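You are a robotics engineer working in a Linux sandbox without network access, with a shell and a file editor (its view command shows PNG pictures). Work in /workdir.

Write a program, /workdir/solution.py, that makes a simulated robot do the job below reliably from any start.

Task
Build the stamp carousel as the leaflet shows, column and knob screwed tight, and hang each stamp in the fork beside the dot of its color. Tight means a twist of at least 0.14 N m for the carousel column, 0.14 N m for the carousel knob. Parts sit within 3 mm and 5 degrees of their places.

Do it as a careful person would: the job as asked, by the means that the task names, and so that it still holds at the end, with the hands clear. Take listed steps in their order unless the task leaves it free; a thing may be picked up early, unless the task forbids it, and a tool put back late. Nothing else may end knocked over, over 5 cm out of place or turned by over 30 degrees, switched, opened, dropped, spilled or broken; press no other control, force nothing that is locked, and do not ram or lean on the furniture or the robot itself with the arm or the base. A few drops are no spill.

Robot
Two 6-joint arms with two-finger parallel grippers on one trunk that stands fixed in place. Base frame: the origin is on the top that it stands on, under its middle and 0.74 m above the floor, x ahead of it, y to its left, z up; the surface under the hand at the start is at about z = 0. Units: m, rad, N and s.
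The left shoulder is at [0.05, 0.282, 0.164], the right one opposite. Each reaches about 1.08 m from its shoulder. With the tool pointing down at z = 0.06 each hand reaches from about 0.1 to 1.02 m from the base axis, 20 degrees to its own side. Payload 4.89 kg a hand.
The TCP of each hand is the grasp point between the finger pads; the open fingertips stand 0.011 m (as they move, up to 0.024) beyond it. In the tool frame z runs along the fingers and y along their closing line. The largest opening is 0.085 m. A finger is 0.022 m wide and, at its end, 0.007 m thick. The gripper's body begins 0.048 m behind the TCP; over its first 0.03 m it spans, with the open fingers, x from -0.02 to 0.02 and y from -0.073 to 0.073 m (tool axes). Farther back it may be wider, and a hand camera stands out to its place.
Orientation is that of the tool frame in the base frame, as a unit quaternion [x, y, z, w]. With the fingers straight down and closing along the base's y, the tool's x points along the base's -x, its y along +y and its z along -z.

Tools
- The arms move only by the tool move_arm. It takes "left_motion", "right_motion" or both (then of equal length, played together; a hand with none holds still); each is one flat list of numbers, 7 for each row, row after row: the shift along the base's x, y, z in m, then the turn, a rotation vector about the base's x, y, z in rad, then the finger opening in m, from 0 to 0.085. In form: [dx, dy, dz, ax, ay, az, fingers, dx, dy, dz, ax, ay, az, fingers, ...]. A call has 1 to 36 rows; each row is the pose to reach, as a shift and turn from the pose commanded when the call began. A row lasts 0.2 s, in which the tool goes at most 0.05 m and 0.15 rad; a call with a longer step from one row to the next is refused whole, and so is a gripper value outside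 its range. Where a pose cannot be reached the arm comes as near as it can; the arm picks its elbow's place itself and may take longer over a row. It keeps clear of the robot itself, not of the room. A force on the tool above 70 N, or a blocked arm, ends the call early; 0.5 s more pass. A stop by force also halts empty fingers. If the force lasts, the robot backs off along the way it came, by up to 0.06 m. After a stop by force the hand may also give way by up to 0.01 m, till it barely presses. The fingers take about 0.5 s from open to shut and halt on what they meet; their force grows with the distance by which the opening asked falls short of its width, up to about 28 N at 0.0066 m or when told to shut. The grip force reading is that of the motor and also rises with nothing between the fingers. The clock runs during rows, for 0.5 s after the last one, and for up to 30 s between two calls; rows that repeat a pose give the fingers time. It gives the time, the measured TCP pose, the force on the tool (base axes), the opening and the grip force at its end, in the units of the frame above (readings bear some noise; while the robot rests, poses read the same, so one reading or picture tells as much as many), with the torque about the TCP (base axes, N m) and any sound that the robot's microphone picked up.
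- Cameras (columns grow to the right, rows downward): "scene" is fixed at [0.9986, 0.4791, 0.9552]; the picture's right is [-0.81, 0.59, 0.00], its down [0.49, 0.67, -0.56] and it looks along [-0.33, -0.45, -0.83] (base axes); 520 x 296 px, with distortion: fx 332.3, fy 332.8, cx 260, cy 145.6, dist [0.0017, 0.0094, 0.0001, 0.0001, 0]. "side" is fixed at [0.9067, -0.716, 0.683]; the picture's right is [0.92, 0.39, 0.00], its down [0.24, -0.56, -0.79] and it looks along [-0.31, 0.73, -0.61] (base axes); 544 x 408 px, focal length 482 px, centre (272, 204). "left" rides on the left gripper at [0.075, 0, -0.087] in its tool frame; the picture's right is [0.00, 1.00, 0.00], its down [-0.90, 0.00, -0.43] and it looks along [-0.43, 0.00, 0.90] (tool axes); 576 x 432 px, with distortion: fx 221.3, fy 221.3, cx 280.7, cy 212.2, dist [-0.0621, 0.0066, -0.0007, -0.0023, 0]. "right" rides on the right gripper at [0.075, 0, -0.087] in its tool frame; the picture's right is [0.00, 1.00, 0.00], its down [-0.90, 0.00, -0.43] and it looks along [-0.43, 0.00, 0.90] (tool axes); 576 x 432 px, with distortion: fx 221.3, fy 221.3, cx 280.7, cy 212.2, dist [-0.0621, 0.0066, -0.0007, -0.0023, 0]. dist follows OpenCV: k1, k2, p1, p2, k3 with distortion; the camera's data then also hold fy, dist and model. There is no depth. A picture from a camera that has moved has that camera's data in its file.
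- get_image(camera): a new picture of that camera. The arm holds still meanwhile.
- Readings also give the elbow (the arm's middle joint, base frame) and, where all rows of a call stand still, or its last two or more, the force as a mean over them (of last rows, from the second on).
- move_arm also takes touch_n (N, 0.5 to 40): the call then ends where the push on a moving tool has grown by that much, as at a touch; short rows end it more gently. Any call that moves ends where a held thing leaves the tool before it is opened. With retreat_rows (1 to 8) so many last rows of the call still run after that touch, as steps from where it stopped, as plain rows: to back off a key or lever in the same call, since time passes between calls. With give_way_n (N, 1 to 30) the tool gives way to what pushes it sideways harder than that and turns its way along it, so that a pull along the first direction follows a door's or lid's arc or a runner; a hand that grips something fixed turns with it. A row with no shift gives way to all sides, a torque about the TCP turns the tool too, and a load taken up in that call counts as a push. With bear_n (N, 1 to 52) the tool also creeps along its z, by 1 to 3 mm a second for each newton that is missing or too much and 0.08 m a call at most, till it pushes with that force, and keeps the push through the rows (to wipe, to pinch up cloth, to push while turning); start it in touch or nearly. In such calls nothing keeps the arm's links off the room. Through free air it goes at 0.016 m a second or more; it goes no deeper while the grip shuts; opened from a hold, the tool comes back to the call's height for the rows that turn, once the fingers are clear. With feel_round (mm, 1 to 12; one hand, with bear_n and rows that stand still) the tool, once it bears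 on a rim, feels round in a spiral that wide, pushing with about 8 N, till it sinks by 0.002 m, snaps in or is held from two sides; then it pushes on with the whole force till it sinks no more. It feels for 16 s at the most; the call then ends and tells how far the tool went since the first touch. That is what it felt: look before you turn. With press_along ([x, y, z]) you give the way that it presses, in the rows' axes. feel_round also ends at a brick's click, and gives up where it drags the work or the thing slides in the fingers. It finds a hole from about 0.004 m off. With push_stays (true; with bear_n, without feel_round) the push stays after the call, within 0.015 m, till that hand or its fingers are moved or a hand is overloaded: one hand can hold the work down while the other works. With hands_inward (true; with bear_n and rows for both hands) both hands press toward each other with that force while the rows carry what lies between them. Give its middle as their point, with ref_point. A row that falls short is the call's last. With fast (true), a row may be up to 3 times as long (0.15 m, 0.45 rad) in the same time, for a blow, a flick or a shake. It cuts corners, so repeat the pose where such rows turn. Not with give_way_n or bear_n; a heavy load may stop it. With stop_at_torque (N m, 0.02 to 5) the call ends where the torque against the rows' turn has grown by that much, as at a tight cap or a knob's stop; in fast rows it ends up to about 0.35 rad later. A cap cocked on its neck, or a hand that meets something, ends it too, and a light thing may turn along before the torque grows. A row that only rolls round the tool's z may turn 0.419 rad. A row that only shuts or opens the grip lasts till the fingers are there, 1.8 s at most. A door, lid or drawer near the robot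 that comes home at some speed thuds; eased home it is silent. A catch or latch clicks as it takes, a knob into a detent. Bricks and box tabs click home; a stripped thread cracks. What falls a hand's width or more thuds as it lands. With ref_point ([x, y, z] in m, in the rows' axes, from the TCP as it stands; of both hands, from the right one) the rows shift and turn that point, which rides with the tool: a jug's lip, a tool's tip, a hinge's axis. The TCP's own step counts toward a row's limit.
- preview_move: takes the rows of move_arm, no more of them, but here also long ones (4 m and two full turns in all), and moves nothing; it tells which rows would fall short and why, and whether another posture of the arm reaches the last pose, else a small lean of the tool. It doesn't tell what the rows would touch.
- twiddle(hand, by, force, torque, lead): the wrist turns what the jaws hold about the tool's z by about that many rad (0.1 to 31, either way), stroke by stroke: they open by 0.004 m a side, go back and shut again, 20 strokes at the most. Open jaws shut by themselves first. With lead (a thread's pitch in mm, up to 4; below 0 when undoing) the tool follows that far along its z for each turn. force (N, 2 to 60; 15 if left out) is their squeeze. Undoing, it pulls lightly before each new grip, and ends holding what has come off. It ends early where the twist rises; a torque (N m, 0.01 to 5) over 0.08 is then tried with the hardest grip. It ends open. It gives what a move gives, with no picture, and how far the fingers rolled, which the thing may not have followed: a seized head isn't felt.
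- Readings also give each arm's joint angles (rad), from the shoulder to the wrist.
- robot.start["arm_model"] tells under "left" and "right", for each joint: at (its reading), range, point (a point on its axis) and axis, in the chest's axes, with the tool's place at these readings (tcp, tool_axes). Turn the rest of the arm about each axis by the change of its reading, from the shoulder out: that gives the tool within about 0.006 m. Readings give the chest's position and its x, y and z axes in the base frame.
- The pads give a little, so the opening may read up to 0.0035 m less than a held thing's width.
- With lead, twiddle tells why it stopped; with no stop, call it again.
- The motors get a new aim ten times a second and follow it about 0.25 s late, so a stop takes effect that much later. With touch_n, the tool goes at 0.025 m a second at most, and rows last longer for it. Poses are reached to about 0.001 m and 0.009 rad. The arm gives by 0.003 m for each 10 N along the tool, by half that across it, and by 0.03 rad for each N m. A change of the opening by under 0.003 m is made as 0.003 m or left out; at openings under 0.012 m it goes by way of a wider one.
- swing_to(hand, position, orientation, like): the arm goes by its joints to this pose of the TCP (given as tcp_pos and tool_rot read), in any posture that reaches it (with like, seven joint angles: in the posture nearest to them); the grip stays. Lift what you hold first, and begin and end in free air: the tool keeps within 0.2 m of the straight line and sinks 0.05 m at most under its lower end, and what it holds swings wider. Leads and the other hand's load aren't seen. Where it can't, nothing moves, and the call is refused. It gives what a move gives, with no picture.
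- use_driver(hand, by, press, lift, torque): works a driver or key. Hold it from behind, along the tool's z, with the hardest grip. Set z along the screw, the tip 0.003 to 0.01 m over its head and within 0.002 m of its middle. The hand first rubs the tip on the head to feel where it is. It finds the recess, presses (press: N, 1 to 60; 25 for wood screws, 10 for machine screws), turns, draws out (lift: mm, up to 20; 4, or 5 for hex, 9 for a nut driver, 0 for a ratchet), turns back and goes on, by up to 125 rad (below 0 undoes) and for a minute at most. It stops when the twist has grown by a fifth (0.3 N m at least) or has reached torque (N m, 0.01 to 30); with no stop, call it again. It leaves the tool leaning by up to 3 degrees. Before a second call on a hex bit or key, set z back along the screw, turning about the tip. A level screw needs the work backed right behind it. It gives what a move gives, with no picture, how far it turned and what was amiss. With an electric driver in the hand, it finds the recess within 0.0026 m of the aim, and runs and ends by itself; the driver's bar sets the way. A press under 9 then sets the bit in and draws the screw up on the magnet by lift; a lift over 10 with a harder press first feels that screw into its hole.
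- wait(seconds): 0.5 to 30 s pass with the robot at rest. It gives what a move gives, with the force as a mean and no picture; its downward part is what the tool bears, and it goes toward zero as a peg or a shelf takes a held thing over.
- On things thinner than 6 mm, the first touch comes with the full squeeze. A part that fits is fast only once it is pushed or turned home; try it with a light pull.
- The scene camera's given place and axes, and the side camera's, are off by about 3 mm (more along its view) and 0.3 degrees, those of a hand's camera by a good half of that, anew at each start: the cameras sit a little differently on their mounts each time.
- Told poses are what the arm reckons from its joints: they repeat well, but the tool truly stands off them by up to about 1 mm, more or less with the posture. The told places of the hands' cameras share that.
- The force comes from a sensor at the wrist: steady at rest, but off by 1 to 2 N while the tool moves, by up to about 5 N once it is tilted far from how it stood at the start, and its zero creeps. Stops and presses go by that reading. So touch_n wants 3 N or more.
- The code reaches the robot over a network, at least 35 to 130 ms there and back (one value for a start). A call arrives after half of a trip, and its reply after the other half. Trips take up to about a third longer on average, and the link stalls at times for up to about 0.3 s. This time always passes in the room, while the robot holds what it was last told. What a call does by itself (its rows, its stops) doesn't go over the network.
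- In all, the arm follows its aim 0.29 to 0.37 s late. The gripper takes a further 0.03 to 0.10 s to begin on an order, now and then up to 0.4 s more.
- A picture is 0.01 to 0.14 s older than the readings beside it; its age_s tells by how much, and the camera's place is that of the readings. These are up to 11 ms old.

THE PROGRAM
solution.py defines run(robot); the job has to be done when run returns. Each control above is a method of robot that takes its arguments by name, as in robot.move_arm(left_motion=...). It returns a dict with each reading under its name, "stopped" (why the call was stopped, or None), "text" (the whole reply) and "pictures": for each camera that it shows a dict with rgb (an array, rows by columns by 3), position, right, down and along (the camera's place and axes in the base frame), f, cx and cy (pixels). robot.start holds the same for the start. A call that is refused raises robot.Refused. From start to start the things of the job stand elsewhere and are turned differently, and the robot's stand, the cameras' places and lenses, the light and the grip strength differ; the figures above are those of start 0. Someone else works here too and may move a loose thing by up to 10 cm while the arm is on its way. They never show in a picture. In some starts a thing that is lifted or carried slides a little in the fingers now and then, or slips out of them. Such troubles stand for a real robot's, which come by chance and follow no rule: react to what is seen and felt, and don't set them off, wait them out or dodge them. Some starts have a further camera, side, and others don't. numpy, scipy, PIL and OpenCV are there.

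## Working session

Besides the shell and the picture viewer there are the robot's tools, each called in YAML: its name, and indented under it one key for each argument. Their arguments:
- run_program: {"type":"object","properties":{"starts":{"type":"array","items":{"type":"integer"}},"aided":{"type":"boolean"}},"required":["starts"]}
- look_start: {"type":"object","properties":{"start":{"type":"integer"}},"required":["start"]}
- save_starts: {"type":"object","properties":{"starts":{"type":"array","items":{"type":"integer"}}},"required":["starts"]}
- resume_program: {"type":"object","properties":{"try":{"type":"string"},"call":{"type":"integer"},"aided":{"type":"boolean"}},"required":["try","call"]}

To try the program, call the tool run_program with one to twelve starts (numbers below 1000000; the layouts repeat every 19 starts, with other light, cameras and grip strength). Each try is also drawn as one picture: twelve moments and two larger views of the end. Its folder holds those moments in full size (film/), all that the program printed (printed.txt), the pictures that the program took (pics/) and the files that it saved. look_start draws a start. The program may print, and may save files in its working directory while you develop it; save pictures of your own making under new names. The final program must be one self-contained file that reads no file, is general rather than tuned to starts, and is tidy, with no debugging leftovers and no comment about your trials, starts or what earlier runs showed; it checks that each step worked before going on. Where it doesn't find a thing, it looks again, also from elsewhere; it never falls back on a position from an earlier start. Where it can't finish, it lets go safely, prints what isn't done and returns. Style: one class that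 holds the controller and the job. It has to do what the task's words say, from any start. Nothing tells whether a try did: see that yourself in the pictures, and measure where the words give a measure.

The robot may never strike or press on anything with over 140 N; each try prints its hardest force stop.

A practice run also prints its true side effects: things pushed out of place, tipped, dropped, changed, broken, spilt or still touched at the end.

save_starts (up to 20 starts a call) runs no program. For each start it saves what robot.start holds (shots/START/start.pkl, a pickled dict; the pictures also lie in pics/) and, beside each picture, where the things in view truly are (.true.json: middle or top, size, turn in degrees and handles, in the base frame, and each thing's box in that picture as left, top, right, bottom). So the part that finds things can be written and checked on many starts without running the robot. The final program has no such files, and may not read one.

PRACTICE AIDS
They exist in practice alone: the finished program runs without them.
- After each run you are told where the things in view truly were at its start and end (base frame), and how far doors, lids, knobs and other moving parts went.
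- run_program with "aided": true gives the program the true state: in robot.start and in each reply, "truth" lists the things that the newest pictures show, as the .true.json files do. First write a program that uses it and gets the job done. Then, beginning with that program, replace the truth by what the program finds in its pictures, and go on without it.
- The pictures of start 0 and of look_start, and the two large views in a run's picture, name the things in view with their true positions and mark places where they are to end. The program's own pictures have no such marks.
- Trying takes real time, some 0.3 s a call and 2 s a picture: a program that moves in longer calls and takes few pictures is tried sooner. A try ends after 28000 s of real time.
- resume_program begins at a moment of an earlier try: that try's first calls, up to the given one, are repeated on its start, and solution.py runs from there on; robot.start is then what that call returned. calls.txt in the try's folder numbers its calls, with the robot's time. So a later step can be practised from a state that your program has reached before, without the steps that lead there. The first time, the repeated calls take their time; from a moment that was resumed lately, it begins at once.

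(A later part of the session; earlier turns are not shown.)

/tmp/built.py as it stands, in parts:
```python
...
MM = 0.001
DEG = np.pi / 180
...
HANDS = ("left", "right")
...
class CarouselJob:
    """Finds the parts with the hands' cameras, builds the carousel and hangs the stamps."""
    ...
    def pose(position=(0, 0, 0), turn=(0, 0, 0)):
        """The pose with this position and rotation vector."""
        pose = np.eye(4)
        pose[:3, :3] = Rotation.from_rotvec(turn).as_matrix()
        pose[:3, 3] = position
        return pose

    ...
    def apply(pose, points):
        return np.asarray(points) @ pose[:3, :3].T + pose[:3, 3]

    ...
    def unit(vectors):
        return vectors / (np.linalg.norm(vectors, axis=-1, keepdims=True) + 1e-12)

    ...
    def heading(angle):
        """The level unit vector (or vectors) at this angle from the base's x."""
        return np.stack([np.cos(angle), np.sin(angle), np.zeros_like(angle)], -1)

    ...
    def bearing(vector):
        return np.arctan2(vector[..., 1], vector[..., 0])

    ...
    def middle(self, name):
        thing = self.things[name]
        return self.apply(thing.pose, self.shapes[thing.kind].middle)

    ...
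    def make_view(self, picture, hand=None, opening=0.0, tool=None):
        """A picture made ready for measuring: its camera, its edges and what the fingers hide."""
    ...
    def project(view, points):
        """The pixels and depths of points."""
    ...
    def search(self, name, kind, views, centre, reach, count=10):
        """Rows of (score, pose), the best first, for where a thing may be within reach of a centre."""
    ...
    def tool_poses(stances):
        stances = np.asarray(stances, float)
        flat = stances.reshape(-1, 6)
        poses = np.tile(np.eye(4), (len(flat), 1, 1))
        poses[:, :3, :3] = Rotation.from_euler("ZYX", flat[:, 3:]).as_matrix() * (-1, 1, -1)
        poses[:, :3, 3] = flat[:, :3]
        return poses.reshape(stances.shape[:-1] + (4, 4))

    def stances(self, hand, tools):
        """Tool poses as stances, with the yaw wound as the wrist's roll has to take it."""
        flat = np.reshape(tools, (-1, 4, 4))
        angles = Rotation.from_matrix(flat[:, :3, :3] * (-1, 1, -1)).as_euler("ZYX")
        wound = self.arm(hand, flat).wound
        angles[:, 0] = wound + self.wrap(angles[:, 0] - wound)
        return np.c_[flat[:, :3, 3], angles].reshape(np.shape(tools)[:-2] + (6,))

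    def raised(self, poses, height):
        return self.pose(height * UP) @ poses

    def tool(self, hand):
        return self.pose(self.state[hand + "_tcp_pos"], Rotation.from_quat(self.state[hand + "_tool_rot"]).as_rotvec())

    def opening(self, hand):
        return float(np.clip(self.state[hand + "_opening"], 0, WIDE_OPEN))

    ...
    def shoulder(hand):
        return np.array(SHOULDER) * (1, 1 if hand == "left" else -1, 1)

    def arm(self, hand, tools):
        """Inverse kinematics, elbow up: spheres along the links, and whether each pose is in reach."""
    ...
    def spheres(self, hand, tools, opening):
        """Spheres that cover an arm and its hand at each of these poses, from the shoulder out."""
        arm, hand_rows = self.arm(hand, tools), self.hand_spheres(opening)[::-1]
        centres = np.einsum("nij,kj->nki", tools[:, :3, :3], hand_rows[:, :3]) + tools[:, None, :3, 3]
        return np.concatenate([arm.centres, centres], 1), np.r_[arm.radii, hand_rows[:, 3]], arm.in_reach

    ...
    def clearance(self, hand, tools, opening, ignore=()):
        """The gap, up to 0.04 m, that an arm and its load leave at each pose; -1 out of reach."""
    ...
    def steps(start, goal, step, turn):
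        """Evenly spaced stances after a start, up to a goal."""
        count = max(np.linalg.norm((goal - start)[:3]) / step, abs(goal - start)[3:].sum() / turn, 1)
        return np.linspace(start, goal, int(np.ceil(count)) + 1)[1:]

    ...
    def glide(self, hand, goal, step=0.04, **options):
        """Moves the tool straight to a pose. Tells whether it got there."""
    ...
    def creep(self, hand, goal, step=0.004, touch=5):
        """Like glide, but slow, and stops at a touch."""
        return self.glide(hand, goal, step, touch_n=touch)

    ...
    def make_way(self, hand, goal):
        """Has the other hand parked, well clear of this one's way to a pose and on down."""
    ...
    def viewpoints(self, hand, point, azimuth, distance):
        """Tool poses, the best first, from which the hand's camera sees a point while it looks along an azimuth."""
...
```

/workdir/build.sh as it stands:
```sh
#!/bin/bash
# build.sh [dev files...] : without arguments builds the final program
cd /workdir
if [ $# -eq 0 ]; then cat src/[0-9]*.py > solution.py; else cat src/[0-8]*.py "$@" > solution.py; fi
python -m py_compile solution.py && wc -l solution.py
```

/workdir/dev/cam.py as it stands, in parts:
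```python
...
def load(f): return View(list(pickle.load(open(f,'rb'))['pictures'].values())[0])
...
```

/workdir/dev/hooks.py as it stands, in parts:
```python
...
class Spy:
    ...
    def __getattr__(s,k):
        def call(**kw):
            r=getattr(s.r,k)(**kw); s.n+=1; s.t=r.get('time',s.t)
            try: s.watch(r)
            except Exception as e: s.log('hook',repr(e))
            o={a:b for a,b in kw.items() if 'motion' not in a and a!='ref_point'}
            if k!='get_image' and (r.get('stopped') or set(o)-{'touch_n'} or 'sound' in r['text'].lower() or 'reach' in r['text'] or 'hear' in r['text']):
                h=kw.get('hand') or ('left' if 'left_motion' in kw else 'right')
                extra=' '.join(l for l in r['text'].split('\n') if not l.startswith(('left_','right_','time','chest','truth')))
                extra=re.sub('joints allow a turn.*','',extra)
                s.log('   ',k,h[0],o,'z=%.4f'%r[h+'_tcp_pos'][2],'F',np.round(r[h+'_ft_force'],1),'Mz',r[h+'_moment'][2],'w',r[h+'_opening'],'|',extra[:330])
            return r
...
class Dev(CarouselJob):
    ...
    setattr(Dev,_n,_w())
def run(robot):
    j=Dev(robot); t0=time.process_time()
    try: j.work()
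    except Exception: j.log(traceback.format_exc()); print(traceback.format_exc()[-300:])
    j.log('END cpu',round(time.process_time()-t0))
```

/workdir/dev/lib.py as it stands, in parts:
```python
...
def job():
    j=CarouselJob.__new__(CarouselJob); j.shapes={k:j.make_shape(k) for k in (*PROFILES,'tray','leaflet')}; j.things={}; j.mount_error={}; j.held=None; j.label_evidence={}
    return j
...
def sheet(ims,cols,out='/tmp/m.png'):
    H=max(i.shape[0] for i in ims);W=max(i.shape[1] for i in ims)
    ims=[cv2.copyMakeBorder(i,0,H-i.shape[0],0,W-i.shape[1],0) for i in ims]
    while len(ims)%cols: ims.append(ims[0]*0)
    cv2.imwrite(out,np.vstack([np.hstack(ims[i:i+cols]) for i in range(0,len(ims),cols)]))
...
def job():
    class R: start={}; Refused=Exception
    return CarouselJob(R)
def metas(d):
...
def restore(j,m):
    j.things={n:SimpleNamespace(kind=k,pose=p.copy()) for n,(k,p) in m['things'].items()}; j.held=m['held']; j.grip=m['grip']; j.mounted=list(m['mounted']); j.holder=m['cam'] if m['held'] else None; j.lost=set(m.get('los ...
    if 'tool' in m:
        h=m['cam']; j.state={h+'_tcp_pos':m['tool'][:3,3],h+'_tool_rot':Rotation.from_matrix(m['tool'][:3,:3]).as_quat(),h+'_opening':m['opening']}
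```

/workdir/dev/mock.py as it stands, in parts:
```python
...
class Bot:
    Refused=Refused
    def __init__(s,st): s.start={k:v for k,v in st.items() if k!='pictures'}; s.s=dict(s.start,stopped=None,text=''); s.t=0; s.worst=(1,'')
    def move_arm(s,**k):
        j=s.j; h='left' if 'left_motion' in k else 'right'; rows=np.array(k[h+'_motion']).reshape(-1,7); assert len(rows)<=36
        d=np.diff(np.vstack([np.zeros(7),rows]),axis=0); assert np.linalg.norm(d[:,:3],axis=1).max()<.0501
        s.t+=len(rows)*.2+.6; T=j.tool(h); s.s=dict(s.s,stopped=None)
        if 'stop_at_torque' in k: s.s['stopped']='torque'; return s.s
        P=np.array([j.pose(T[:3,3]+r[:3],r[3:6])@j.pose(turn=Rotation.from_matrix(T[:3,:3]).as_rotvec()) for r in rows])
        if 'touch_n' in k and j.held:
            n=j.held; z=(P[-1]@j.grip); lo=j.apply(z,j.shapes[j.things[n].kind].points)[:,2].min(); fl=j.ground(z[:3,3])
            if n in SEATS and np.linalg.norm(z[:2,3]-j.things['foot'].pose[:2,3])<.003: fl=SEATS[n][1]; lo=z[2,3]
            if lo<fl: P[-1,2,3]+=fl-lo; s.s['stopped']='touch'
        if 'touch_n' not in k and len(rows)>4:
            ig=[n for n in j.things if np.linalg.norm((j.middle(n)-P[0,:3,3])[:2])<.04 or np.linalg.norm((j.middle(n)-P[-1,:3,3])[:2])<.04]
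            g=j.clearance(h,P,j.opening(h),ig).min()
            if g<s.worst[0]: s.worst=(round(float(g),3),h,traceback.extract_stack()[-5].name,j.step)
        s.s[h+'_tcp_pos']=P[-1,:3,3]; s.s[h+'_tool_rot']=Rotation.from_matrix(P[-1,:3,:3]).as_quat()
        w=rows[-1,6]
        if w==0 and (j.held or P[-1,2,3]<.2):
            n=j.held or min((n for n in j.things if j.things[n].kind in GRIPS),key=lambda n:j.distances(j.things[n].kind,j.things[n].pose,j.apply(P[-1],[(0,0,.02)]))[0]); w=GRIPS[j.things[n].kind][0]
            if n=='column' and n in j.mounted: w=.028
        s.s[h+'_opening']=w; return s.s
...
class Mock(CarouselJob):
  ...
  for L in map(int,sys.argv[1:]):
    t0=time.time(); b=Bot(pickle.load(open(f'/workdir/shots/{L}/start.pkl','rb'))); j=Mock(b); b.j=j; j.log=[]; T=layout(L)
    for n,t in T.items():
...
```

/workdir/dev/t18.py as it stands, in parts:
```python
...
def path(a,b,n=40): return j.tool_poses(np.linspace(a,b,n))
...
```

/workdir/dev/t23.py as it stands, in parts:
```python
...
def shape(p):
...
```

View /workdir/runs/021_start90/film.png

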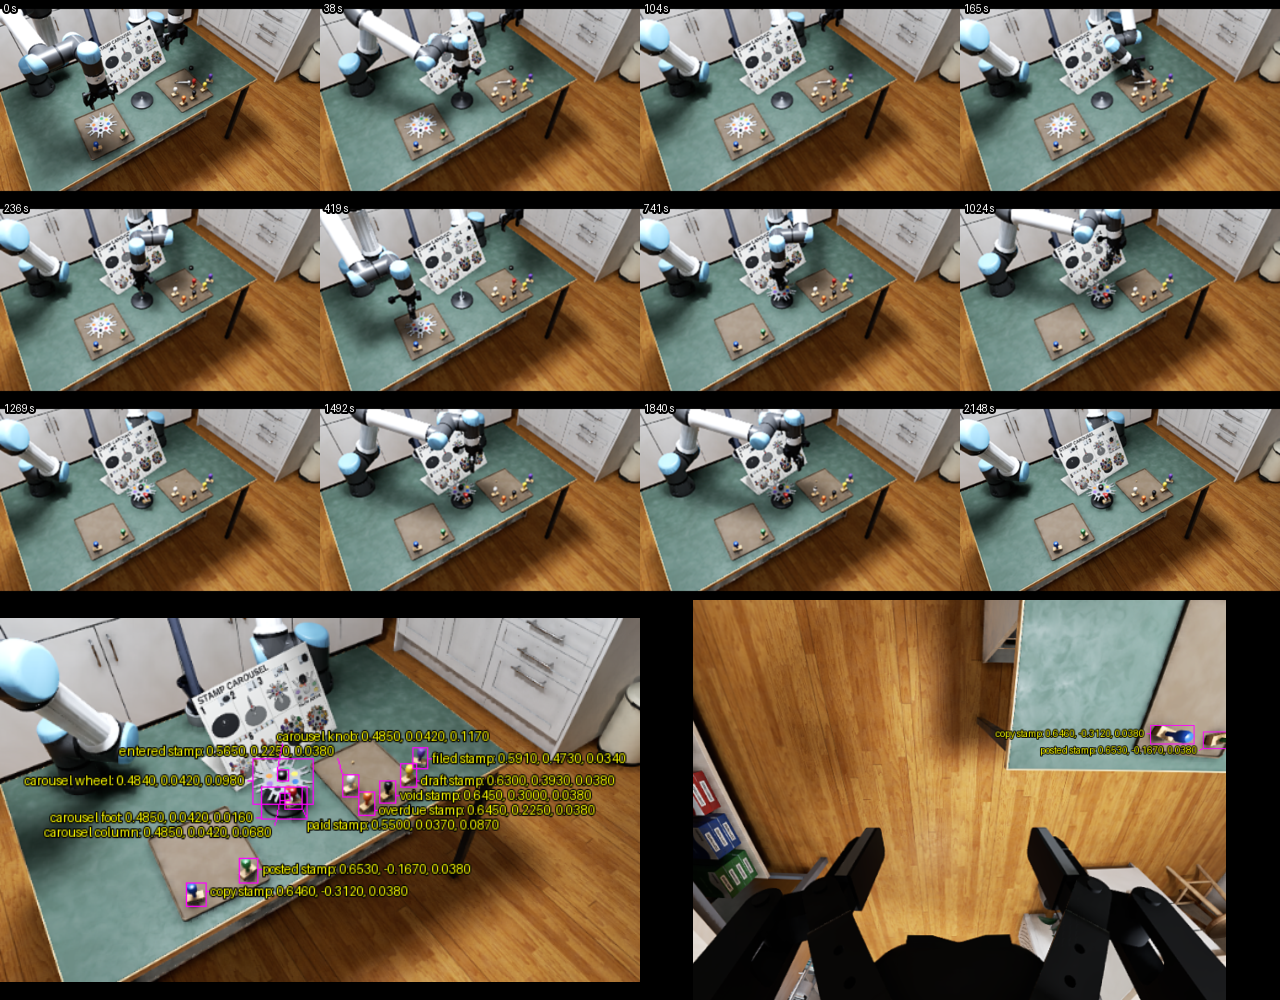

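```bash
cd /workdir && python - <<'EOF'
def sub(f,a,b):
    s=open(f).read(); assert s.count(a)==1,(f,a,s.count(a)); open(f,'w').write(s.replace(a,b))
sub('dev/hooks.py',"""'w',r[h+'_opening'],'|',extra[:330])""","""'w',r[h+'_opening'],'|',re.sub(r'; the commanded.*|stopped in | \\((left|right) hand\\)','',str(r.get('stopped') or ''))[:70],extra[:330])""")
sub('dev/hooks.py',"def run(robot):","""def resumed(robot,d,call):
    j=Dev(robot); M=[]
    with open(f'/workdir/runs/{d}/meta.pkl','rb') as f:
        while True:
            try: M.append(pickle.load(f))
            except EOFError: break
    m=[m for m in M if m['call']<=call][-1]
    j.things={n:SimpleNamespace(kind=k,pose=p.copy()) for n,(k,p) in m['things'].items()}; j.mounted=list(m['mounted']); j.mount_error=m['mount_error']
    j.tints=m['tints']; j.lost=set(m['lost']); j.leaflet_home=j.things['leaflet'].pose; j.fingers={h:j.opening(h) for h in HANDS}; j.robot.n=call
    if m['held']: j.held,j.grip,j.holder=m['held'],m['grip'],m['cam']; j.fingers[j.holder]=0; j.taken_from=j.things[j.held].pose
    return j
def run(robot):""")
EOF
cat > dev/exp21.py <<'EOF'

def run(robot):
    j=resumed(robot,'021_start90',341); h='right'
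    T=j.tool(h); print(j.stances(h,T).round(3), j.state['right_joint angles'], j.state['right_elbow'], j.state['right_ft_force'])
    for k in range(9):
        g=j.raised(j.tool(h),-.005); r=j.creep(h,g); s=j.state
        print(r,s['right_tcp_pos'],s['right_ft_force'],s['right_joint angles'],round(float(j.clearance(h,j.tool(h),.038,('yellow',))),3),s['stopped'])
        if not r: print(s['text'][-300:]); break
EOF
./build.sh dev/hooks.py dev/exp21.py; cd dev; cat > t41.py <<'EOF'
from lib import *
j=job()
M=metas('021_start89'); m=[m for m in M if m['call']<=161][-1]; restore(j,m)
p=j.middle('knob'); print(p)
for az in (90,-90):
    V=j.viewpoints('left',p,az*DEG,.23); print(az,len(V)); 
    for t in V[:3]: print(j.stances('left',t).round(2),j.clearance('left',t,.085).round(3))
M=metas('021_start81')
for m in M[3:8]:
    print(m['call'],m['cam'],m['tag'][-3:],j.stances(m['cam'],m['tool']).round(2))
m=[m for m in M if m['call']==16][0]; restore(j,m); print(j.things['leaflet'].pose[:3,3],j.bearing(j.things['leaflet'].pose[:3,0])/DEG,j.clearance(m['cam'],m['tool'],.085))
print([(m['call'],m['truth']['leaflet']['centre'],m['truth']['leaflet']['yaw']) for m in M[:14] if 'leaflet' in m['truth']])
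EOF
python t41.py; python -c "
import pickle; s=pickle.load(open('/workdir/shots/13/start.pkl','rb')); print({k:v for k,v in s.items() if 'chest' in k or 'tcp_pos' in k}); print(s['arm_model']['left'])"
```

```text
1640 solution.py
[0.0638102  0.22017674 0.0100003 ]
90 129
[0.06 0.21 0.14 1.57 0.   0.  ] 0.029
[0.07 0.21 0.14 1.83 0.   0.  ] 0.04
[0.06 0.18 0.19 1.57 0.   0.  ] 0.04
-90 142
[ 0.06  0.19  0.13 -1.57  0.35  0.  ] 0.034
[ 0.07  0.19  0.13 -1.31  0.35  0.  ] 0.04
[ 0.08  0.2   0.13 -0.96  0.35  0.  ] 0.04
10 right ['survey', 'overview', 'photograph'] [ 0.4  -0.11  0.44  0.    0.7   0.  ]
13 right ['survey', 'overview', 'photograph'] [ 0.55 -0.11  0.38  0.   -0.   -0.  ]
16 right ['look_round', 'view_of', 'photograph'] [0.57 0.01 0.24 2.09 0.   0.  ]
18 right ['look_round', 'view_of', 'photograph'] [ 0.48  0.06  0.24  0.   -0.   -0.  ]
20 right ['look_round', 'view_of', 'photograph'] [ 0.57  0.11  0.24 -2.1  -0.    0.  ]
[2.10752460e-01 2.94545457e-02 1.36955274e-07] 86.40544892108653 0.04
[(1, [0.21, 0.031, 0.133], 87.0), (4, [0.21, 0.031, 0.133], 87.0), (7, [0.21, 0.031, 0.133], 87.0), (10, [0.21, 0.031, 0.133], 87.0), (16, [0.215, 0.033, 0.133], 85.0), (18, [0.215, 0.033, 0.133], 85.0), (20, [0.215, 0.033, 0.133], 85.0), (22, [0.215, 0.033, 0.133], 85.0), (24, [0.215, 0.033, 0.133], 85.0), (26, [0.215, 0.033, 0.133], 85.0), (28, [0.215, 0.033, 0.133], 85.0), (31, [0.215, 0.033, 0.133], 85.0), (33, [0.215, 0.033, 0.133], 85.0)]
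{'left_tcp_pos': [0.5188, 0.2131, 0.2412], 'right_tcp_pos': [0.4347, -0.1906, 0.2755], 'chest position': [0.0001, -0.0001, 0.164], 'chest axes': [[1.0, 0.0, 0.0], [0.0, 1.0, 0.0], [0.0, 0.0, 1.0]]}
{'at': [0.15446, 0.0178, 0.0, 1.82579, 1.84411, 1.57149, 0.15324], 'range': [[-2.96706, 2.96706], [-1.65806, 1.95477], [0.0, 0.0], [0.03491, 2.86234], [-1.15192, 4.76475], [-2.96706, 2.96706], [-3.05433, 3.05433]], 'point': [[0.06, 0.42, 0.0], [0.0388, 0.2836, 0.0], [0.0388, 0.2836, 0.0], [0.0664, 0.4119, 0.425], [0.4394, 0.3538, 0.3194], [0.4198, 0.2283, 0.3194], [0.5187, 0.213, 0.2194]], 'axis': [[0.0, 0.0, -1.0], [0.1539, 0.9881, 0.0], [0.0, 0.0, 0.0], [0.1539, 0.9881, 0.0], [-0.1539, -0.9881, 0.0], [0.9881, -0.1539, 0.0006], [-0.0007, -0.0006, 1.0]], 'slides': [False, False, False, False, False, False, False], 'tcp': [0.5188, 0.2131, 0.0774], 'tool_axes': [[-1.0, 0.0013, -0.0007], [0.0013, 1.0, 0.0006], [0.0007, 0.0006, -1.0]]}
```

resume_program:
  try: "021_start90"
  call: 341
  aided: true

```text
start 90: the program ran to its end; ended at 1087 s after 8 calls; force stops 0; side effects: stamp carousel leaflet is still touched; picture: runs/022_start90/film.png
truly, at the start (base frame, m): carousel foot middle [0.486, 0.041, 0.016], turned -31.0 degrees; carousel wheel middle [0.515, -0.235, 0.012], turned 107.0 degrees; paid stamp middle [0.57, 0.36, 0.038], turned -68.0 degrees; copy stamp middle [0.646, -0.312, 0.038], turned 75.0 degrees; draft stamp middle [0.63, 0.393, 0.038], turned -88.0 degrees; posted stamp middle [0.654, -0.167, 0.038], turned 102.0 degrees; entered stamp middle [0.565, 0.225, 0.038], turned 84.0 degrees; overdue stamp middle [0.645, 0.225, 0.038], turned 100.0 degrees; filed stamp middle [0.591, 0.473, 0.034], turned 43.0 degrees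; void stamp middle [0.645, 0.3, 0.038], turned 92.0 degrees; carousel column middle [0.508, 0.321, 0.014], turned -48.0 degrees; carousel knob middle [0.428, 0.456, 0.01], turned -130.0 degrees; wheel tray middle [0.55, -0.236, 0.006], turned 87.0 degrees; stamp tray middle [0.55, 0.3, 0.007], turned 90.0 degrees; carousel leaflet middle [0.233, 0.128, 0.133], turned 102.0 degrees
truly, at the end (base frame, m): carousel foot middle [0.485, 0.042, 0.016], turned -32.0 degrees; carousel wheel middle [0.484, 0.042, 0.098], turned 85.0 degrees; paid stamp middle [0.55, 0.037, 0.087], turned 85.0 degrees; copy stamp middle [0.646, -0.312, 0.038], turned 75.0 degrees; draft stamp middle [0.63, 0.393, 0.038], turned -88.0 degrees; posted stamp middle [0.653, -0.167, 0.038], turned 102.0 degrees; entered stamp middle [0.565, 0.225, 0.038], turned 84.0 degrees; overdue stamp middle [0.645, 0.225, 0.038], turned 100.0 degrees; filed stamp middle [0.591, 0.473, 0.034], turned 43.0 degrees; void stamp middle [0.645, 0.3, 0.038], turned 92.0 degrees; carousel column middle [0.485, 0.042, 0.068], turned -115.0 degrees; carousel knob middle [0.485, 0.042, 0.117], turned -150.0 degrees; stamp tray middle [0.55, 0.3, 0.007], turned 90.0 degrees
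[ 0.627  0.387  0.12   0.83  -0.531  0.001] [0.822, 1.121, 0.0, 0.634, 2.285, 1.566, -0.007] [0.3151, -0.1349, 0.3489] [0.9, 0.0, 2.2]
True [0.6262, 0.387, 0.1157] [1.2, 0.3, 1.8] [0.822, 1.122, 0.0, 0.641, 2.295, 1.566, -0.007] 0.024 None
True [0.6258, 0.3869, 0.1101] [0.3, 0.9, 1.7] [0.822, 1.124, 0.0, 0.651, 2.307, 1.566, -0.007] 0.023 None
True [0.6264, 0.3871, 0.1063] [0.5, -0.2, 1.8] [0.822, 1.129, 0.0, 0.651, 2.314, 1.566, -0.007] 0.021 None
True [0.6265, 0.3873, 0.1021] [0.5, 0.3, 1.5] [0.822, 1.133, 0.0, 0.656, 2.321, 1.566, -0.007] 0.02 None
True [0.6265, 0.3874, 0.0984] [0.5, 0.1, 1.1] [0.82, 1.136, 0.0, 0.66, 2.33, 1.566, -0.007] 0.018 None
True [0.627, 0.3874, 0.0946] [0.5, 0.3, 1.4] [0.82, 1.14, 0.0, 0.661, 2.339, 1.566, -0.007] 0.017 None
True [0.6266, 0.3872, 0.0896] [1.0, 0.3, 1.2] [0.82, 1.143, 0.0, 0.67, 2.349, 1.566, -0.007] 0.016 None
False [0.6246, 0.3876, 0.1089] [0.6, 0.5, 1.0] [0.824, 1.119, 0.0, 0.672, 2.339, 1.566, -0.007] 0.025 stopped in row 3 (right hand): the arm was blocked (upper arm on something outside); the commanded pose is now the measured one
sition: [0.0, 0.0001, 0.1641]
chest axes: [[1.0, 0.0, 0.0002], [0.0, 1.0, -0.0001], [-0.0002, 0.0001, 1.0]]
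hardest press of base, trunk or arm so far: 71 N
stops so far: 1
stopped in row 3 (right hand): the arm was blocked (upper arm on something outside); the commanded pose is now the measured one
```

```bash
cd /workdir/dev; cat > t42.py <<'EOF'
from lib import *
j=job()
def report(h,T,P):
    # nearest leaflet edge points in upper-arm coordinates (along arm, inward, perpendicular)
    a=j.arm(h,T[None]); sh=j.shoulder(h); C=a.centres[0]; root,el=C[12],C[31]; ax=j.unit(el-root); inward=j.unit(root-sh); perp=np.cross(ax,inward); perp*=np.sign(perp[2])
    e=[(x*MM,y*MM,z*MM) for x in np.arange(-210,211,2) for y,z in [(56,265)]]+[(s*.21,(-96+152*t)*MM,(1+264*t)*MM) for s in(-1,1) for t in np.linspace(0,1,100)]
    p=j.apply(P,e); d=np.linalg.norm(p[:,None]-C,axis=2)-a.radii; i,k=np.unravel_index(d.argmin(),d.shape)
    return f'gap {d.min()*1000:.1f} sphere {k} pt {np.round(e[i],3)} arm coords {np.round([(p[i]-sh)@v*1000 for v in (ax,inward,perp)])}'
M=metas('021_start90'); m=[m for m in M if m['call']<=341][-1]; restore(j,m); P=j.things['leaflet'].pose; print(P[:3,3],j.bearing(P[:3,0])/DEG,m['known']['leaflet'])
for z in (.0896,.085): print(report('right',j.tool_poses((.6266,.3872,z,.83,-.531,0)),P))
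M=metas('021_start81'); m=[m for m in M if m['call']==16][0]; restore(j,m); P=j.things['leaflet'].pose
a,b=j.stances('right',[[m for m in M if m['call']==c][0]['tool'] for c in (13,16)])
for st in j.steps(a,b,.03,1): print(report('right',j.tool_poses(st),P))
print(j.stances('left',[m for m in M if m['call']==7][0]['tool']))
EOF
python t42.py; sed -n 1,18p ../runs/021_start81/calls.txt | tr '\n' ';'
```

```text
[2.31323285e-01 1.30062252e-01 2.37963302e-07] 102.58401589254852 {'name': 'carousel leaflet', 'centre': [0.233, 0.128, 0.133], 'size': [0.42, 0.193, 0.265], 'yaw': 102.0, 'tilt': 0, 'foot_top_z': [0.0, 0.265]}
gap 14.5 sphere 32 pt [-0.166  0.056  0.265] arm coords [387. 144. -64.]
gap 13.0 sphere 32 pt [-0.166  0.056  0.265] arm coords [388. 144. -62.]
gap 106.4 sphere 18 pt [-0.21   0.056  0.265] arm coords [ 132.  199. -139.]
gap 105.8 sphere 18 pt [-0.21   0.056  0.265] arm coords [ 137.  195. -140.]
gap 104.8 sphere 18 pt [-0.21   0.056  0.265] arm coords [ 143.  191. -140.]
gap 102.8 sphere 19 pt [-0.21   0.056  0.265] arm coords [ 149.  187. -139.]
gap 100.0 sphere 19 pt [-0.21   0.056  0.265] arm coords [ 155.  183. -138.]
gap 96.7 sphere 19 pt [-0.21   0.056  0.265] arm coords [ 161.  178. -136.]
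gap 93.1 sphere 20 pt [-0.21   0.056  0.265] arm coords [ 168.  174. -133.]
[0.6814     0.3637     0.3779     0.00201201 0.00599595 0.00400603]
1 0.1 s get_image;2 1.8 s move_arm;3 4.0 s move_arm;4 4.1 s get_image;5 5.4 s move_arm;6 7.6 s move_arm;7 7.7 s get_image;8 9.3 s move_arm;9 11.6 s move_arm;10 11.7 s get_image;11 12.9 s move_arm;12 15.2 s move_arm;13 15.2 s get_image;14 21.6 s move_arm;15 26.1 s move_arm;16 26.1 s get_image;17 30.7 s move_arm;18 30.7 s get_image;
```

```bash
cd /workdir/dev; cat > t43.py <<'EOF'
from lib import *
exec(open('t42.py').read().split("M=metas")[0])
from mock import Bot,Mock
M=metas('021_start81'); m=[m for m in M if m['call']==16][0]
b=Bot(pickle.load(open('/workdir/shots/5/start.pkl','rb'))); k=Mock(b); b.j=k; k.log=[]
st=dict(k.state); restore(k,m); k.state=st
for h,c in (('left',7),('right',13)):
    T=[m for m in M if m['call']==c][0]['tool']; k.state[h+'_tcp_pos']=T[:3,3]; k.state[h+'_tool_rot']=Rotation.from_matrix(T[:3,:3]).as_quat()
b.s=dict(k.state); a=k.stances('left',k.tool('left')); k.make_way('right',m['tool']); e=k.stances('left',k.tool('left')); print(a.round(2),e.round(2))
for s in k.steps(a,e,.08,1): print(report('left',k.tool_poses(s),k.things['leaflet'].pose))
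# overlay
ims=[]
for L,c in ((14,'side'),(14,'scene')):
    s=pickle.load(open(f'/workdir/shots/{L}/start.pkl','rb')); j.state=s; v=j.make_view(s['pictures'][c]); im=cv2.resize(s['pictures'][c]['rgb'][:,:,::-1],None,fx=2,fy=2,interpolation=cv2.INTER_CUBIC).copy()
    for h in HANDS:
        A=j.arm(h,j.tool(h)[None]); mask=np.zeros(im.shape[:2],np.uint8)
        px,d=j.project(v,A.centres[0])
        for p,dd,r in zip(px,d,A.radii): cv2.circle(mask,tuple((p*2).astype(int)),int(2*r*v.focal[0]/dd),1,-1)
        cv2.drawContours(im,cv2.findContours(mask,cv2.RETR_LIST,cv2.CHAIN_APPROX_NONE)[0],-1,(0,0,255),1)
    ims.append(im[:520,:800])
sheet(ims,2)
EOF
python t43.py; ls ../runs/021_start90/film | head -20
```

```text
[0.68 0.36 0.38 0.   0.01 0.  ] [ 0.33  0.55  0.36  0.   -0.   -0.  ]
gap 36.8 sphere 17 pt [0.21  0.056 0.265] arm coords [109. 196. -58.]
gap 27.3 sphere 1 pt [0.21 0.03 0.22] arm coords [ 52. 212.  75.]
gap 13.3 sphere 1 pt [0.21  0.024 0.209] arm coords [ 34. 223.  56.]
gap 9.3 sphere 2 pt [0.21  0.028 0.217] arm coords [ 50. 225.  21.]
gap 13.6 sphere 18 pt [0.21  0.056 0.265] arm coords [124. 195. -10.]
00_0s.png
01_38s.png
02_104s.png
03_165s.png
04_236s.png
05_419s.png
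06_741s.png
07_1024s.png
08_1269s.png
09_1492s.png
10_1840s.png
11_2148s.png
```

View /tmp/m.png

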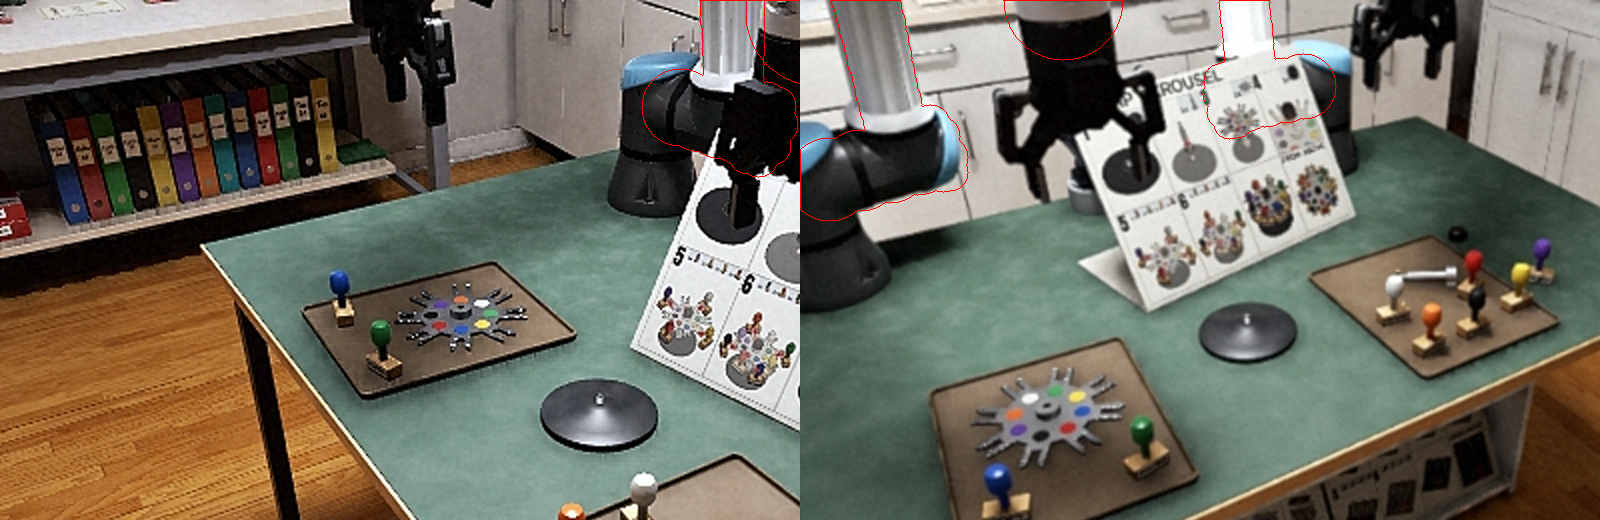

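```bash
cd /workdir/dev; cat > t44.py <<'EOF'
from lib import *
j=job(); rows=[]
e=np.array([(x*MM,.056,.265) for x in np.arange(-210,211,3)]+[(s*.21,(-96+152*t)*MM,(1+264*t)*MM) for s in(-1,1) for t in np.linspace(0,1,80)])
for d in sorted(glob.glob('/workdir/runs/019_*')+glob.glob('/workdir/runs/021_*')):
    d=os.path.basename(d); M=metas(d); L=[(m['call'],tuple(m['truth']['leaflet']['centre'][:2]),m['truth']['leaflet']['yaw']) for m in M if 'leaflet' in m['truth']]
    ch=[b for a,b in zip(L,L[1:]) if np.hypot(*np.subtract(a[1],b[1]))>.0015]
    print(d,L[:1],L[-1:],ch[:3])
    prev=None
    for m in M:
        if 'tool' not in m or 'leaflet' not in m['things']: continue
        h=m['cam']; Ts=[m['tool']]
        if m['held'] and prev and 'take' in prev['tag']: Ts.append(prev['things'][m['held']][1]@np.linalg.inv(m['grip']))
        prev=m; p=j.apply(m['things']['leaflet'][1],e)
        for T in Ts:
            C=j.arm(h,T[None]).centres[0]; sh=j.shoulder(h); ax=j.unit(C[31]-C[12]); inw=j.unit(C[12]-sh); q=p-C[12]; al=q@ax; r=np.linalg.norm(q-np.outer(np.clip(al,0,.425),ax),axis=1); i=r.argmin()
            if r[i]<.062: rows.append((round(r[i]*1000),round(al[i]*1000),round((q[i]@inw+.138)*1000),d[4:],m['call'],h[0]))
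for r in sorted(set(rows))[:28]: print(r)
EOF
python t44.py | cut -c1-170
```

```text
019_start57 [(16, (0.202, 0.064), 78.0)] [(488, (0.202, 0.064), 78.0)] []
019_start60 [(16, (0.192, 0.058), 85.0)] [(560, (0.193, 0.058), 84.0)] []
019_start61 [(1, (0.211, 0.007), 74.0)] [(485, (0.211, 0.007), 74.0)] []
019_start63 [(1, (0.234, 0.086), 90.0)] [(716, (0.235, 0.087), 89.0)] []
021_start77 [(1, (0.21, -0.036), 102.0)] [(496, (0.21, -0.036), 102.0)] []
021_start78 [(10, (0.191, -0.034), 89.0)] [(434, (0.191, -0.034), 89.0)] []
021_start79 [(1, (0.192, 0.058), 85.0)] [(562, (0.193, 0.059), 84.0)] []
021_start81 [(1, (0.21, 0.031), 87.0)] [(450, (0.215, 0.033), 85.0)] [(16, (0.215, 0.033), 85.0)]
021_start82 [(16, (0.234, 0.086), 90.0)] [(487, (0.235, 0.087), 89.0)] []
021_start83 [(1, (0.214, 0.047), 94.0)] [(528, (0.218, 0.048), 92.0)] [(189, (0.218, 0.048), 92.0)]
021_start84 [(16, (0.212, 0.001), 85.0)] [(458, (0.212, 0.001), 85.0)] []
021_start89 [(1, (0.176, -0.235), 145.0)] [(239, (0.177, -0.232), 144.0)] [(61, (0.177, -0.232), 144.0)]
021_start90 [(1, (0.233, 0.128), 102.0)] [(688, (0.243, 0.132), 100.0)] [(467, (0.239, 0.131), 101.0), (639, (0.243, 0.132), 100.0)]
021_start92 [(1, (0.206, 0.114), 89.0)] [(629, (0.209, 0.115), 88.0)] [(340, (0.209, 0.115), 88.0)]
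(47, 110, 179, 'start83', 189, 'l')
(47, 136, 155, 'start83', 463, 'l')
(48, 112, 176, 'start83', 367, 'l')
(48, 123, 167, 'start83', 493, 'l')
(50, 112, 159, 'start82', 329, 'l')
(51, 112, 161, 'start60', 178, 'l')
(51, 131, 147, 'start82', 268, 'l')
(52, 108, 179, 'start83', 182, 'l')
(52, 112, 168, 'start79', 181, 'l')
(53, 108, 131, 'start90', 51, 'l')
(53, 118, 171, 'start57', 327, 'l')
(53, 118, 176, 'start78', 303, 'r')
(53, 122, 159, 'start79', 264, 'l')
(53, 127, 139, 'start92', 472, 'l')
(53, 129, 152, 'start79', 527, 'l')
(53, 130, 136, 'start92', 480, 'l')
(53, 130, 145, 'start60', 525, 'l')
(54, 110, 176, 'start83', 360, 'l')
(54, 121, 167, 'start83', 486, 'l')
(54, 126, 139, 'start92', 466, 'l')
(54, 133, 155, 'start83', 456, 'l')
(54, 136, 133, 'start92', 571, 'l')
(54, 138, 134, 'start92', 493, 'l')
(55, 101, 154, 'start92', 340, 'l')
(55, 106, 178, 'start89', 61, 'r')
(55, 130, 135, 'start92', 462, 'l')
(55, 140, 136, 'start60', 496, 'l')
(55, 140, 141, 'start79', 498, 'l')
```

```bash
cd /workdir && cat > dev/exp22.py <<'EOF'

def run(robot):
    j=CarouselJob(robot); rng=np.random.default_rng(1); out=[]; h='left'
    j.glide('right',j.tool_poses((.5,-.6,.4,0,0,0)))
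    j.glide(h,j.tool_poses((.4,.3,.4,0,0,0)))
    T=j.tool(h); s0=j.stances(h,T)
    while len(out)<900:
        a=rng.uniform(-150,60)*DEG; r=rng.uniform(.15,.42) if rng.random()<.8 else rng.uniform(.42,.65)
        st=np.r_[(j.shoulder(h)+r*j.heading(a))[:2],rng.choice([.03,.07,.13,.2,.3,.4]),rng.uniform(-np.pi,np.pi),rng.choice([0,0,0,-15,20,45,-30])*DEG,0]
        G=j.tool_poses(st); g=float(j.clearance(h,G,.085))
        if g<-.01 or g>=.04 and rng.random()<.6: continue
        st=j.stances(h,G); top=st.copy(); top[2]=.4
        way=np.vstack([j.steps(s0,top,.2,.6),j.steps(top,st,.04,1)]); P=j.tool_poses(way)
        rows=np.c_[P[:,:3,3]-T[:3,3],Rotation.from_matrix(P[:,:3,:3]@T[:3,:3].T).as_rotvec(),np.full(len(P),.085)]
        try: r=robot.preview_move(left_motion=rows.ravel().tolist())
        except robot.Refused as e: r=dict(text='REFUSED '+str(e))
        out.append((way,{k:v for k,v in r.items() if k!='pictures'}))
    pickle.dump(out,open('prev.pkl','wb'))
    print({k:str(v)[:300] for k,v in out[0][1].items()})
EOF
./build.sh dev/hooks.py dev/exp22.py
```

```text
1651 solution.py
```

run_program:
  starts: [13]
  aided: true

```text
start 13: the program ran to its end; ended at 110 s after 902 calls; force stops 0; side effects: none; picture: runs/023_start13/film.png
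truly, at the start (base frame, m): carousel foot middle [0.374, -0.038, 0.016], turned 25.0 degrees; carousel wheel middle [0.567, -0.196, 0.012], turned 163.0 degrees; paid stamp middle [0.244, 0.204, 0.038], turned 121.0 degrees; copy stamp middle [0.704, -0.13, 0.038], turned 131.0 degrees; draft stamp middle [0.262, 0.297, 0.038], turned 139.0 degrees; posted stamp middle [0.587, -0.043, 0.038], turned 158.0 degrees; entered stamp middle [0.311, 0.134, 0.038], turned 129.0 degrees; overdue stamp middle [0.368, 0.191, 0.038], turned 145.0 degrees; filed stamp middle [0.13, 0.295, 0.034], turned 137.0 degrees; void stamp middle [0.315, 0.244, 0.038], turned 137.0 degrees; carousel column middle [0.176, 0.138, 0.014], turned -94.0 degrees; carousel knob middle [0.064, 0.218, 0.01], turned -93.0 degrees; wheel tray middle [0.588, -0.168, 0.006], turned 143.0 degrees; carousel leaflet middle [0.176, -0.235, 0.133], turned 145.0 degrees; stamp tray middle [0.247, 0.177, 0.007], turned 135.0 degrees
truly, at the end (base frame, m): carousel foot middle [0.374, -0.038, 0.016], turned 25.0 degrees; carousel wheel middle [0.567, -0.196, 0.012], turned 163.0 degrees; paid stamp middle [0.244, 0.204, 0.038], turned 121.0 degrees; copy stamp middle [0.704, -0.13, 0.038], turned 131.0 degrees; draft stamp middle [0.262, 0.297, 0.038], turned 139.0 degrees; posted stamp middle [0.587, -0.043, 0.038], turned 158.0 degrees; entered stamp middle [0.311, 0.134, 0.038], turned 129.0 degrees; overdue stamp middle [0.368, 0.191, 0.038], turned 145.0 degrees; filed stamp middle [0.13, 0.295, 0.034], turned 137.0 degrees; void stamp middle [0.315, 0.244, 0.038], turned 137.0 degrees; carousel column middle [0.176, 0.138, 0.014], turned -94.0 degrees; carousel knob middle [0.064, 0.218,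 0.01], turned -93.0 degrees; stamp tray middle [0.247, 0.177, 0.007], turned 135.0 degrees
{'stopped': 'None', 'text': 'every row is in reach', 'every row is in reach': '', 'truth': "[{'name': 'carousel foot', 'centre': [0.374, -0.038, 0.016], 'size': [0.132, 0.132, 0.031], 'yaw': 25.0, 'tilt': 0, 'foot_top_z': [0.0, 0.031]}, {'name': 'carousel wheel', 'centre': [0.567, -0.196, 0.012], 'size': [0.172, 0.172, 0.016], 'yaw': 163.0, 'tilt': 0, 'foot_top_z': [0.004, 0.02]}, {'name':"}
```

```bash
cd /workdir/dev; cat > t45.py <<'EOF'
from lib import *
import re,collections
j=job(); out=pickle.load(open('/workdir/runs/023_start13/prev.pkl','rb'))
print(collections.Counter(re.sub(r'[\d.]+','#',r['text'])[:110] for _,r in out).most_common(8))
print([r['text'] for _,r in out if 'every' not in r['text']][0][:600])
def parts(T):
    C,R,ok=j.spheres('left',T[None],.085); C=C[0]
    d=np.linalg.norm(C[:32,None]-C[49:],axis=-1)-R[:32,None]-R[49:]; a,b=np.unravel_index(d.argmin(),d.shape)
    own=np.linalg.norm((C-j.shoulder('left'))[:,:2],axis=1); base=np.hypot(np.maximum(own-.07,0),np.maximum(C[:,2]-.235,0))-R
    pole=np.linalg.norm(C[:,:2],axis=1)-R
    fa=np.linalg.norm(C[35:45,None]-C[57:],axis=-1)-R[35:45,None]-R[57:]
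    return [round(float(x)*1000) for x in (j.clearance('left',T,.085),d.min(),base[45:].min(),pole[32:].min(),pole[:32].min(),fa.min())]+[int(a),int(b+49),45+int(base[45:].argmin())]
bad=[]
for way,r in out:
    m=re.search(r'row (\d+): ([^;]*)',r['text'])
    if m:
        k=int(m.group(1))-1; p=parts(j.tool_poses(way[k]))
        if p[0]>0: bad.append((p,m.group(2)[:28],way[k].round(2).tolist()[:5]))
print(len(bad))
for b in sorted(bad,key=lambda b:-b[0][0])[:26]: print(*b)
EOF
python t45.py | cut -c1-700
```

```text
[('every row is in reach', 704), ('left hand would fall short: row #, #, #, #, #, #, #, #, #, #, # (row #: joint # at its end (# is at the should', 19), ('left hand would fall short: row #, #, #, #, #, # (row #: joint # at its end (# is at the shoulder); short by #', 14), ("left hand would fall short: row # (row #: the arm would meet the robot's body; short by # m and # rad; no clea", 14), ('left hand would fall short: row #, #, #, #, #, #, #, #, #, # (row #: joint # at its end (# is at the shoulder)', 12), ('left hand would fall short: row #, #, #, #, #, #, #, # (row #: joint # at its end (# is at the shoulder); shor', 12), ('left hand would fall short: row #, #, #, # (row #: joint # at its
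left hand would fall short: row 4, 5, 6, 7, 8 (row 4: the arm would meet the robot's body; short by 0.115 m and 0.332 rad; no clear posture reaches the last pose from here; it does with the tool turned by [0.07, 0.175, 0.192] rad about the base axes)
161
[40, 256, 303, 147, 237, 113, 29, 49, 79] joint 6 at its end (1 is at  [0.2, 0.07, 0.4, -3.3, 0.0]
[40, 183, 215, 83, 266, 137, 18, 79, 73] joint 6 at its end (1 is at  [-0.03, 0.16, 0.4, -3.43, -0.52]
[40, 200, 184, 129, 308, 111, 10, 79, 73] joint 6 at its end (1 is at  [-0.01, 0.21, 0.4, -3.26, 0.0]
[40, 252, 237, 100, 364, 110, 28, 49, 73] joint 6 at its end (1 is at  [-0.1, 0.17, 0.4, -3.66, 0.0]
[40, 258, 360, 195, 218, 113, 31, 49, 79] joint 6 at its end (1 is at  [0.31, 0.06, 0.4, -3.31, 0.0]
[40, 258, 422, 172, 235, 94, 31, 49, 49] joint 6 at its end (1 is at  [0.39, -0.03, 0.4, -3.2, 0.35]
[40, 257, 399, 236, 211, 113, 31, 49, 79] joint 6 at its end (1 is at  [0.37, 0.06, 0.4, -3.23, 0.0]
[40, 254, 264, 71, 363, 103, 28, 49, 73] joint 6 at its end (1 is at  [-0.09, 0.12, 0.4, -3.42, 0.0]
[40, 236, 241, 140, 181, 113, 1, 76, 76] joint 6 at its end (1 is at  [0.24, 0.64, 0.4, 3.57, 0.0]
[40, 205, 259, 97, 296, 68, 22, 49, 49] joint 6 at its end (1 is at  [0.18, 0.11, 0.4, -3.4, 0.69]
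[40, 257, 398, 96, 381, 91, 31, 49, 73] joint 6 at its end (1 is at  [-0.29, 0.09, 0.4, -3.37, 0.0]
[40, 253, 362, 77, 370, 106, 28, 49, 59] the arm would meet the robot [-0.17, 0.01, 0.4, -1.63, -0.26]
[40, 260, 260, 164, 384, 55, 30, 49, 73] joint 6 at its end (1 is at  [-0.18, 0.21, 0.4, -3.2, 0.35]
[40, 208, 222, 76, 91, 113, 1, 76, 76] joint 6 at its end (1 is at  [0.29, 0.47, 0.4, 3.29, 0.0]
[40, 179, 177, 139, 228, 120, 17, 79, 73] joint 6 at its end (1 is at  [0.05, 0.22, 0.4, -3.54, -0.26]
[40, 251, 327, 142, 374, 112, 28, 49, 59] joint 6 at its end (1 is at  [-0.24, 0.16, 0.4, -3.19, -0.26]
[40, 257, 305, 125, 380, 62, 30, 49, 73] joint 6 at its end (1 is at  [-0.18, 0.12, 0.4, -3.56, 0.35]
[40, 257, 477, 78, 379, 113, 31, 49, 76] the arm would meet the robot [-0.31, 0.02, 0.4, 0.46, 0.0]
[40, 264, 556, 233, 202, 116, 31, 49, 79] joint 6 at its end (1 is at  [0.57, 0.05, 0.4, -3.35, -0.26]
[40, 131, 167, 158, 222, 125, 19, 79, 73] the arm can't take that pose [-0.01, 0.24, 0.4, -3.41, -0.46]
[40, 258, 533, 131, 355, 113, 31, 49, 59] the arm would meet the robot [-0.38, -0.03, 0.4, -1.79, 0.0]
[40, 199, 192, 94, 109, 106, 17, 76, 79] joint 6 at its end (1 is at  [0.26, 0.46, 0.4, 3.62, -0.26]
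[40, 258, 298, 77, 373, 56, 30, 49, 73] joint 6 at its end (1 is at  [-0.11, 0.09, 0.4, -3.16, 0.35]
[40, 226, 211, 114, 129, 100, 17, 76, 76] joint 6 at its end (1 is at  [0.26, 0.56, 0.4, 3.24, -0.2]
[40, 257, 344, 83, 368, 113, 30, 49, 76] the arm would meet the robot [-0.15, 0.06, 0.4, 0.41, 0.0]
[40, 206, 187, 122, 254, 113, 10, 79, 79] joint 6 at its end (1 is at  [0.06, 0.19, 0.4, -3.28, 0.0]
```

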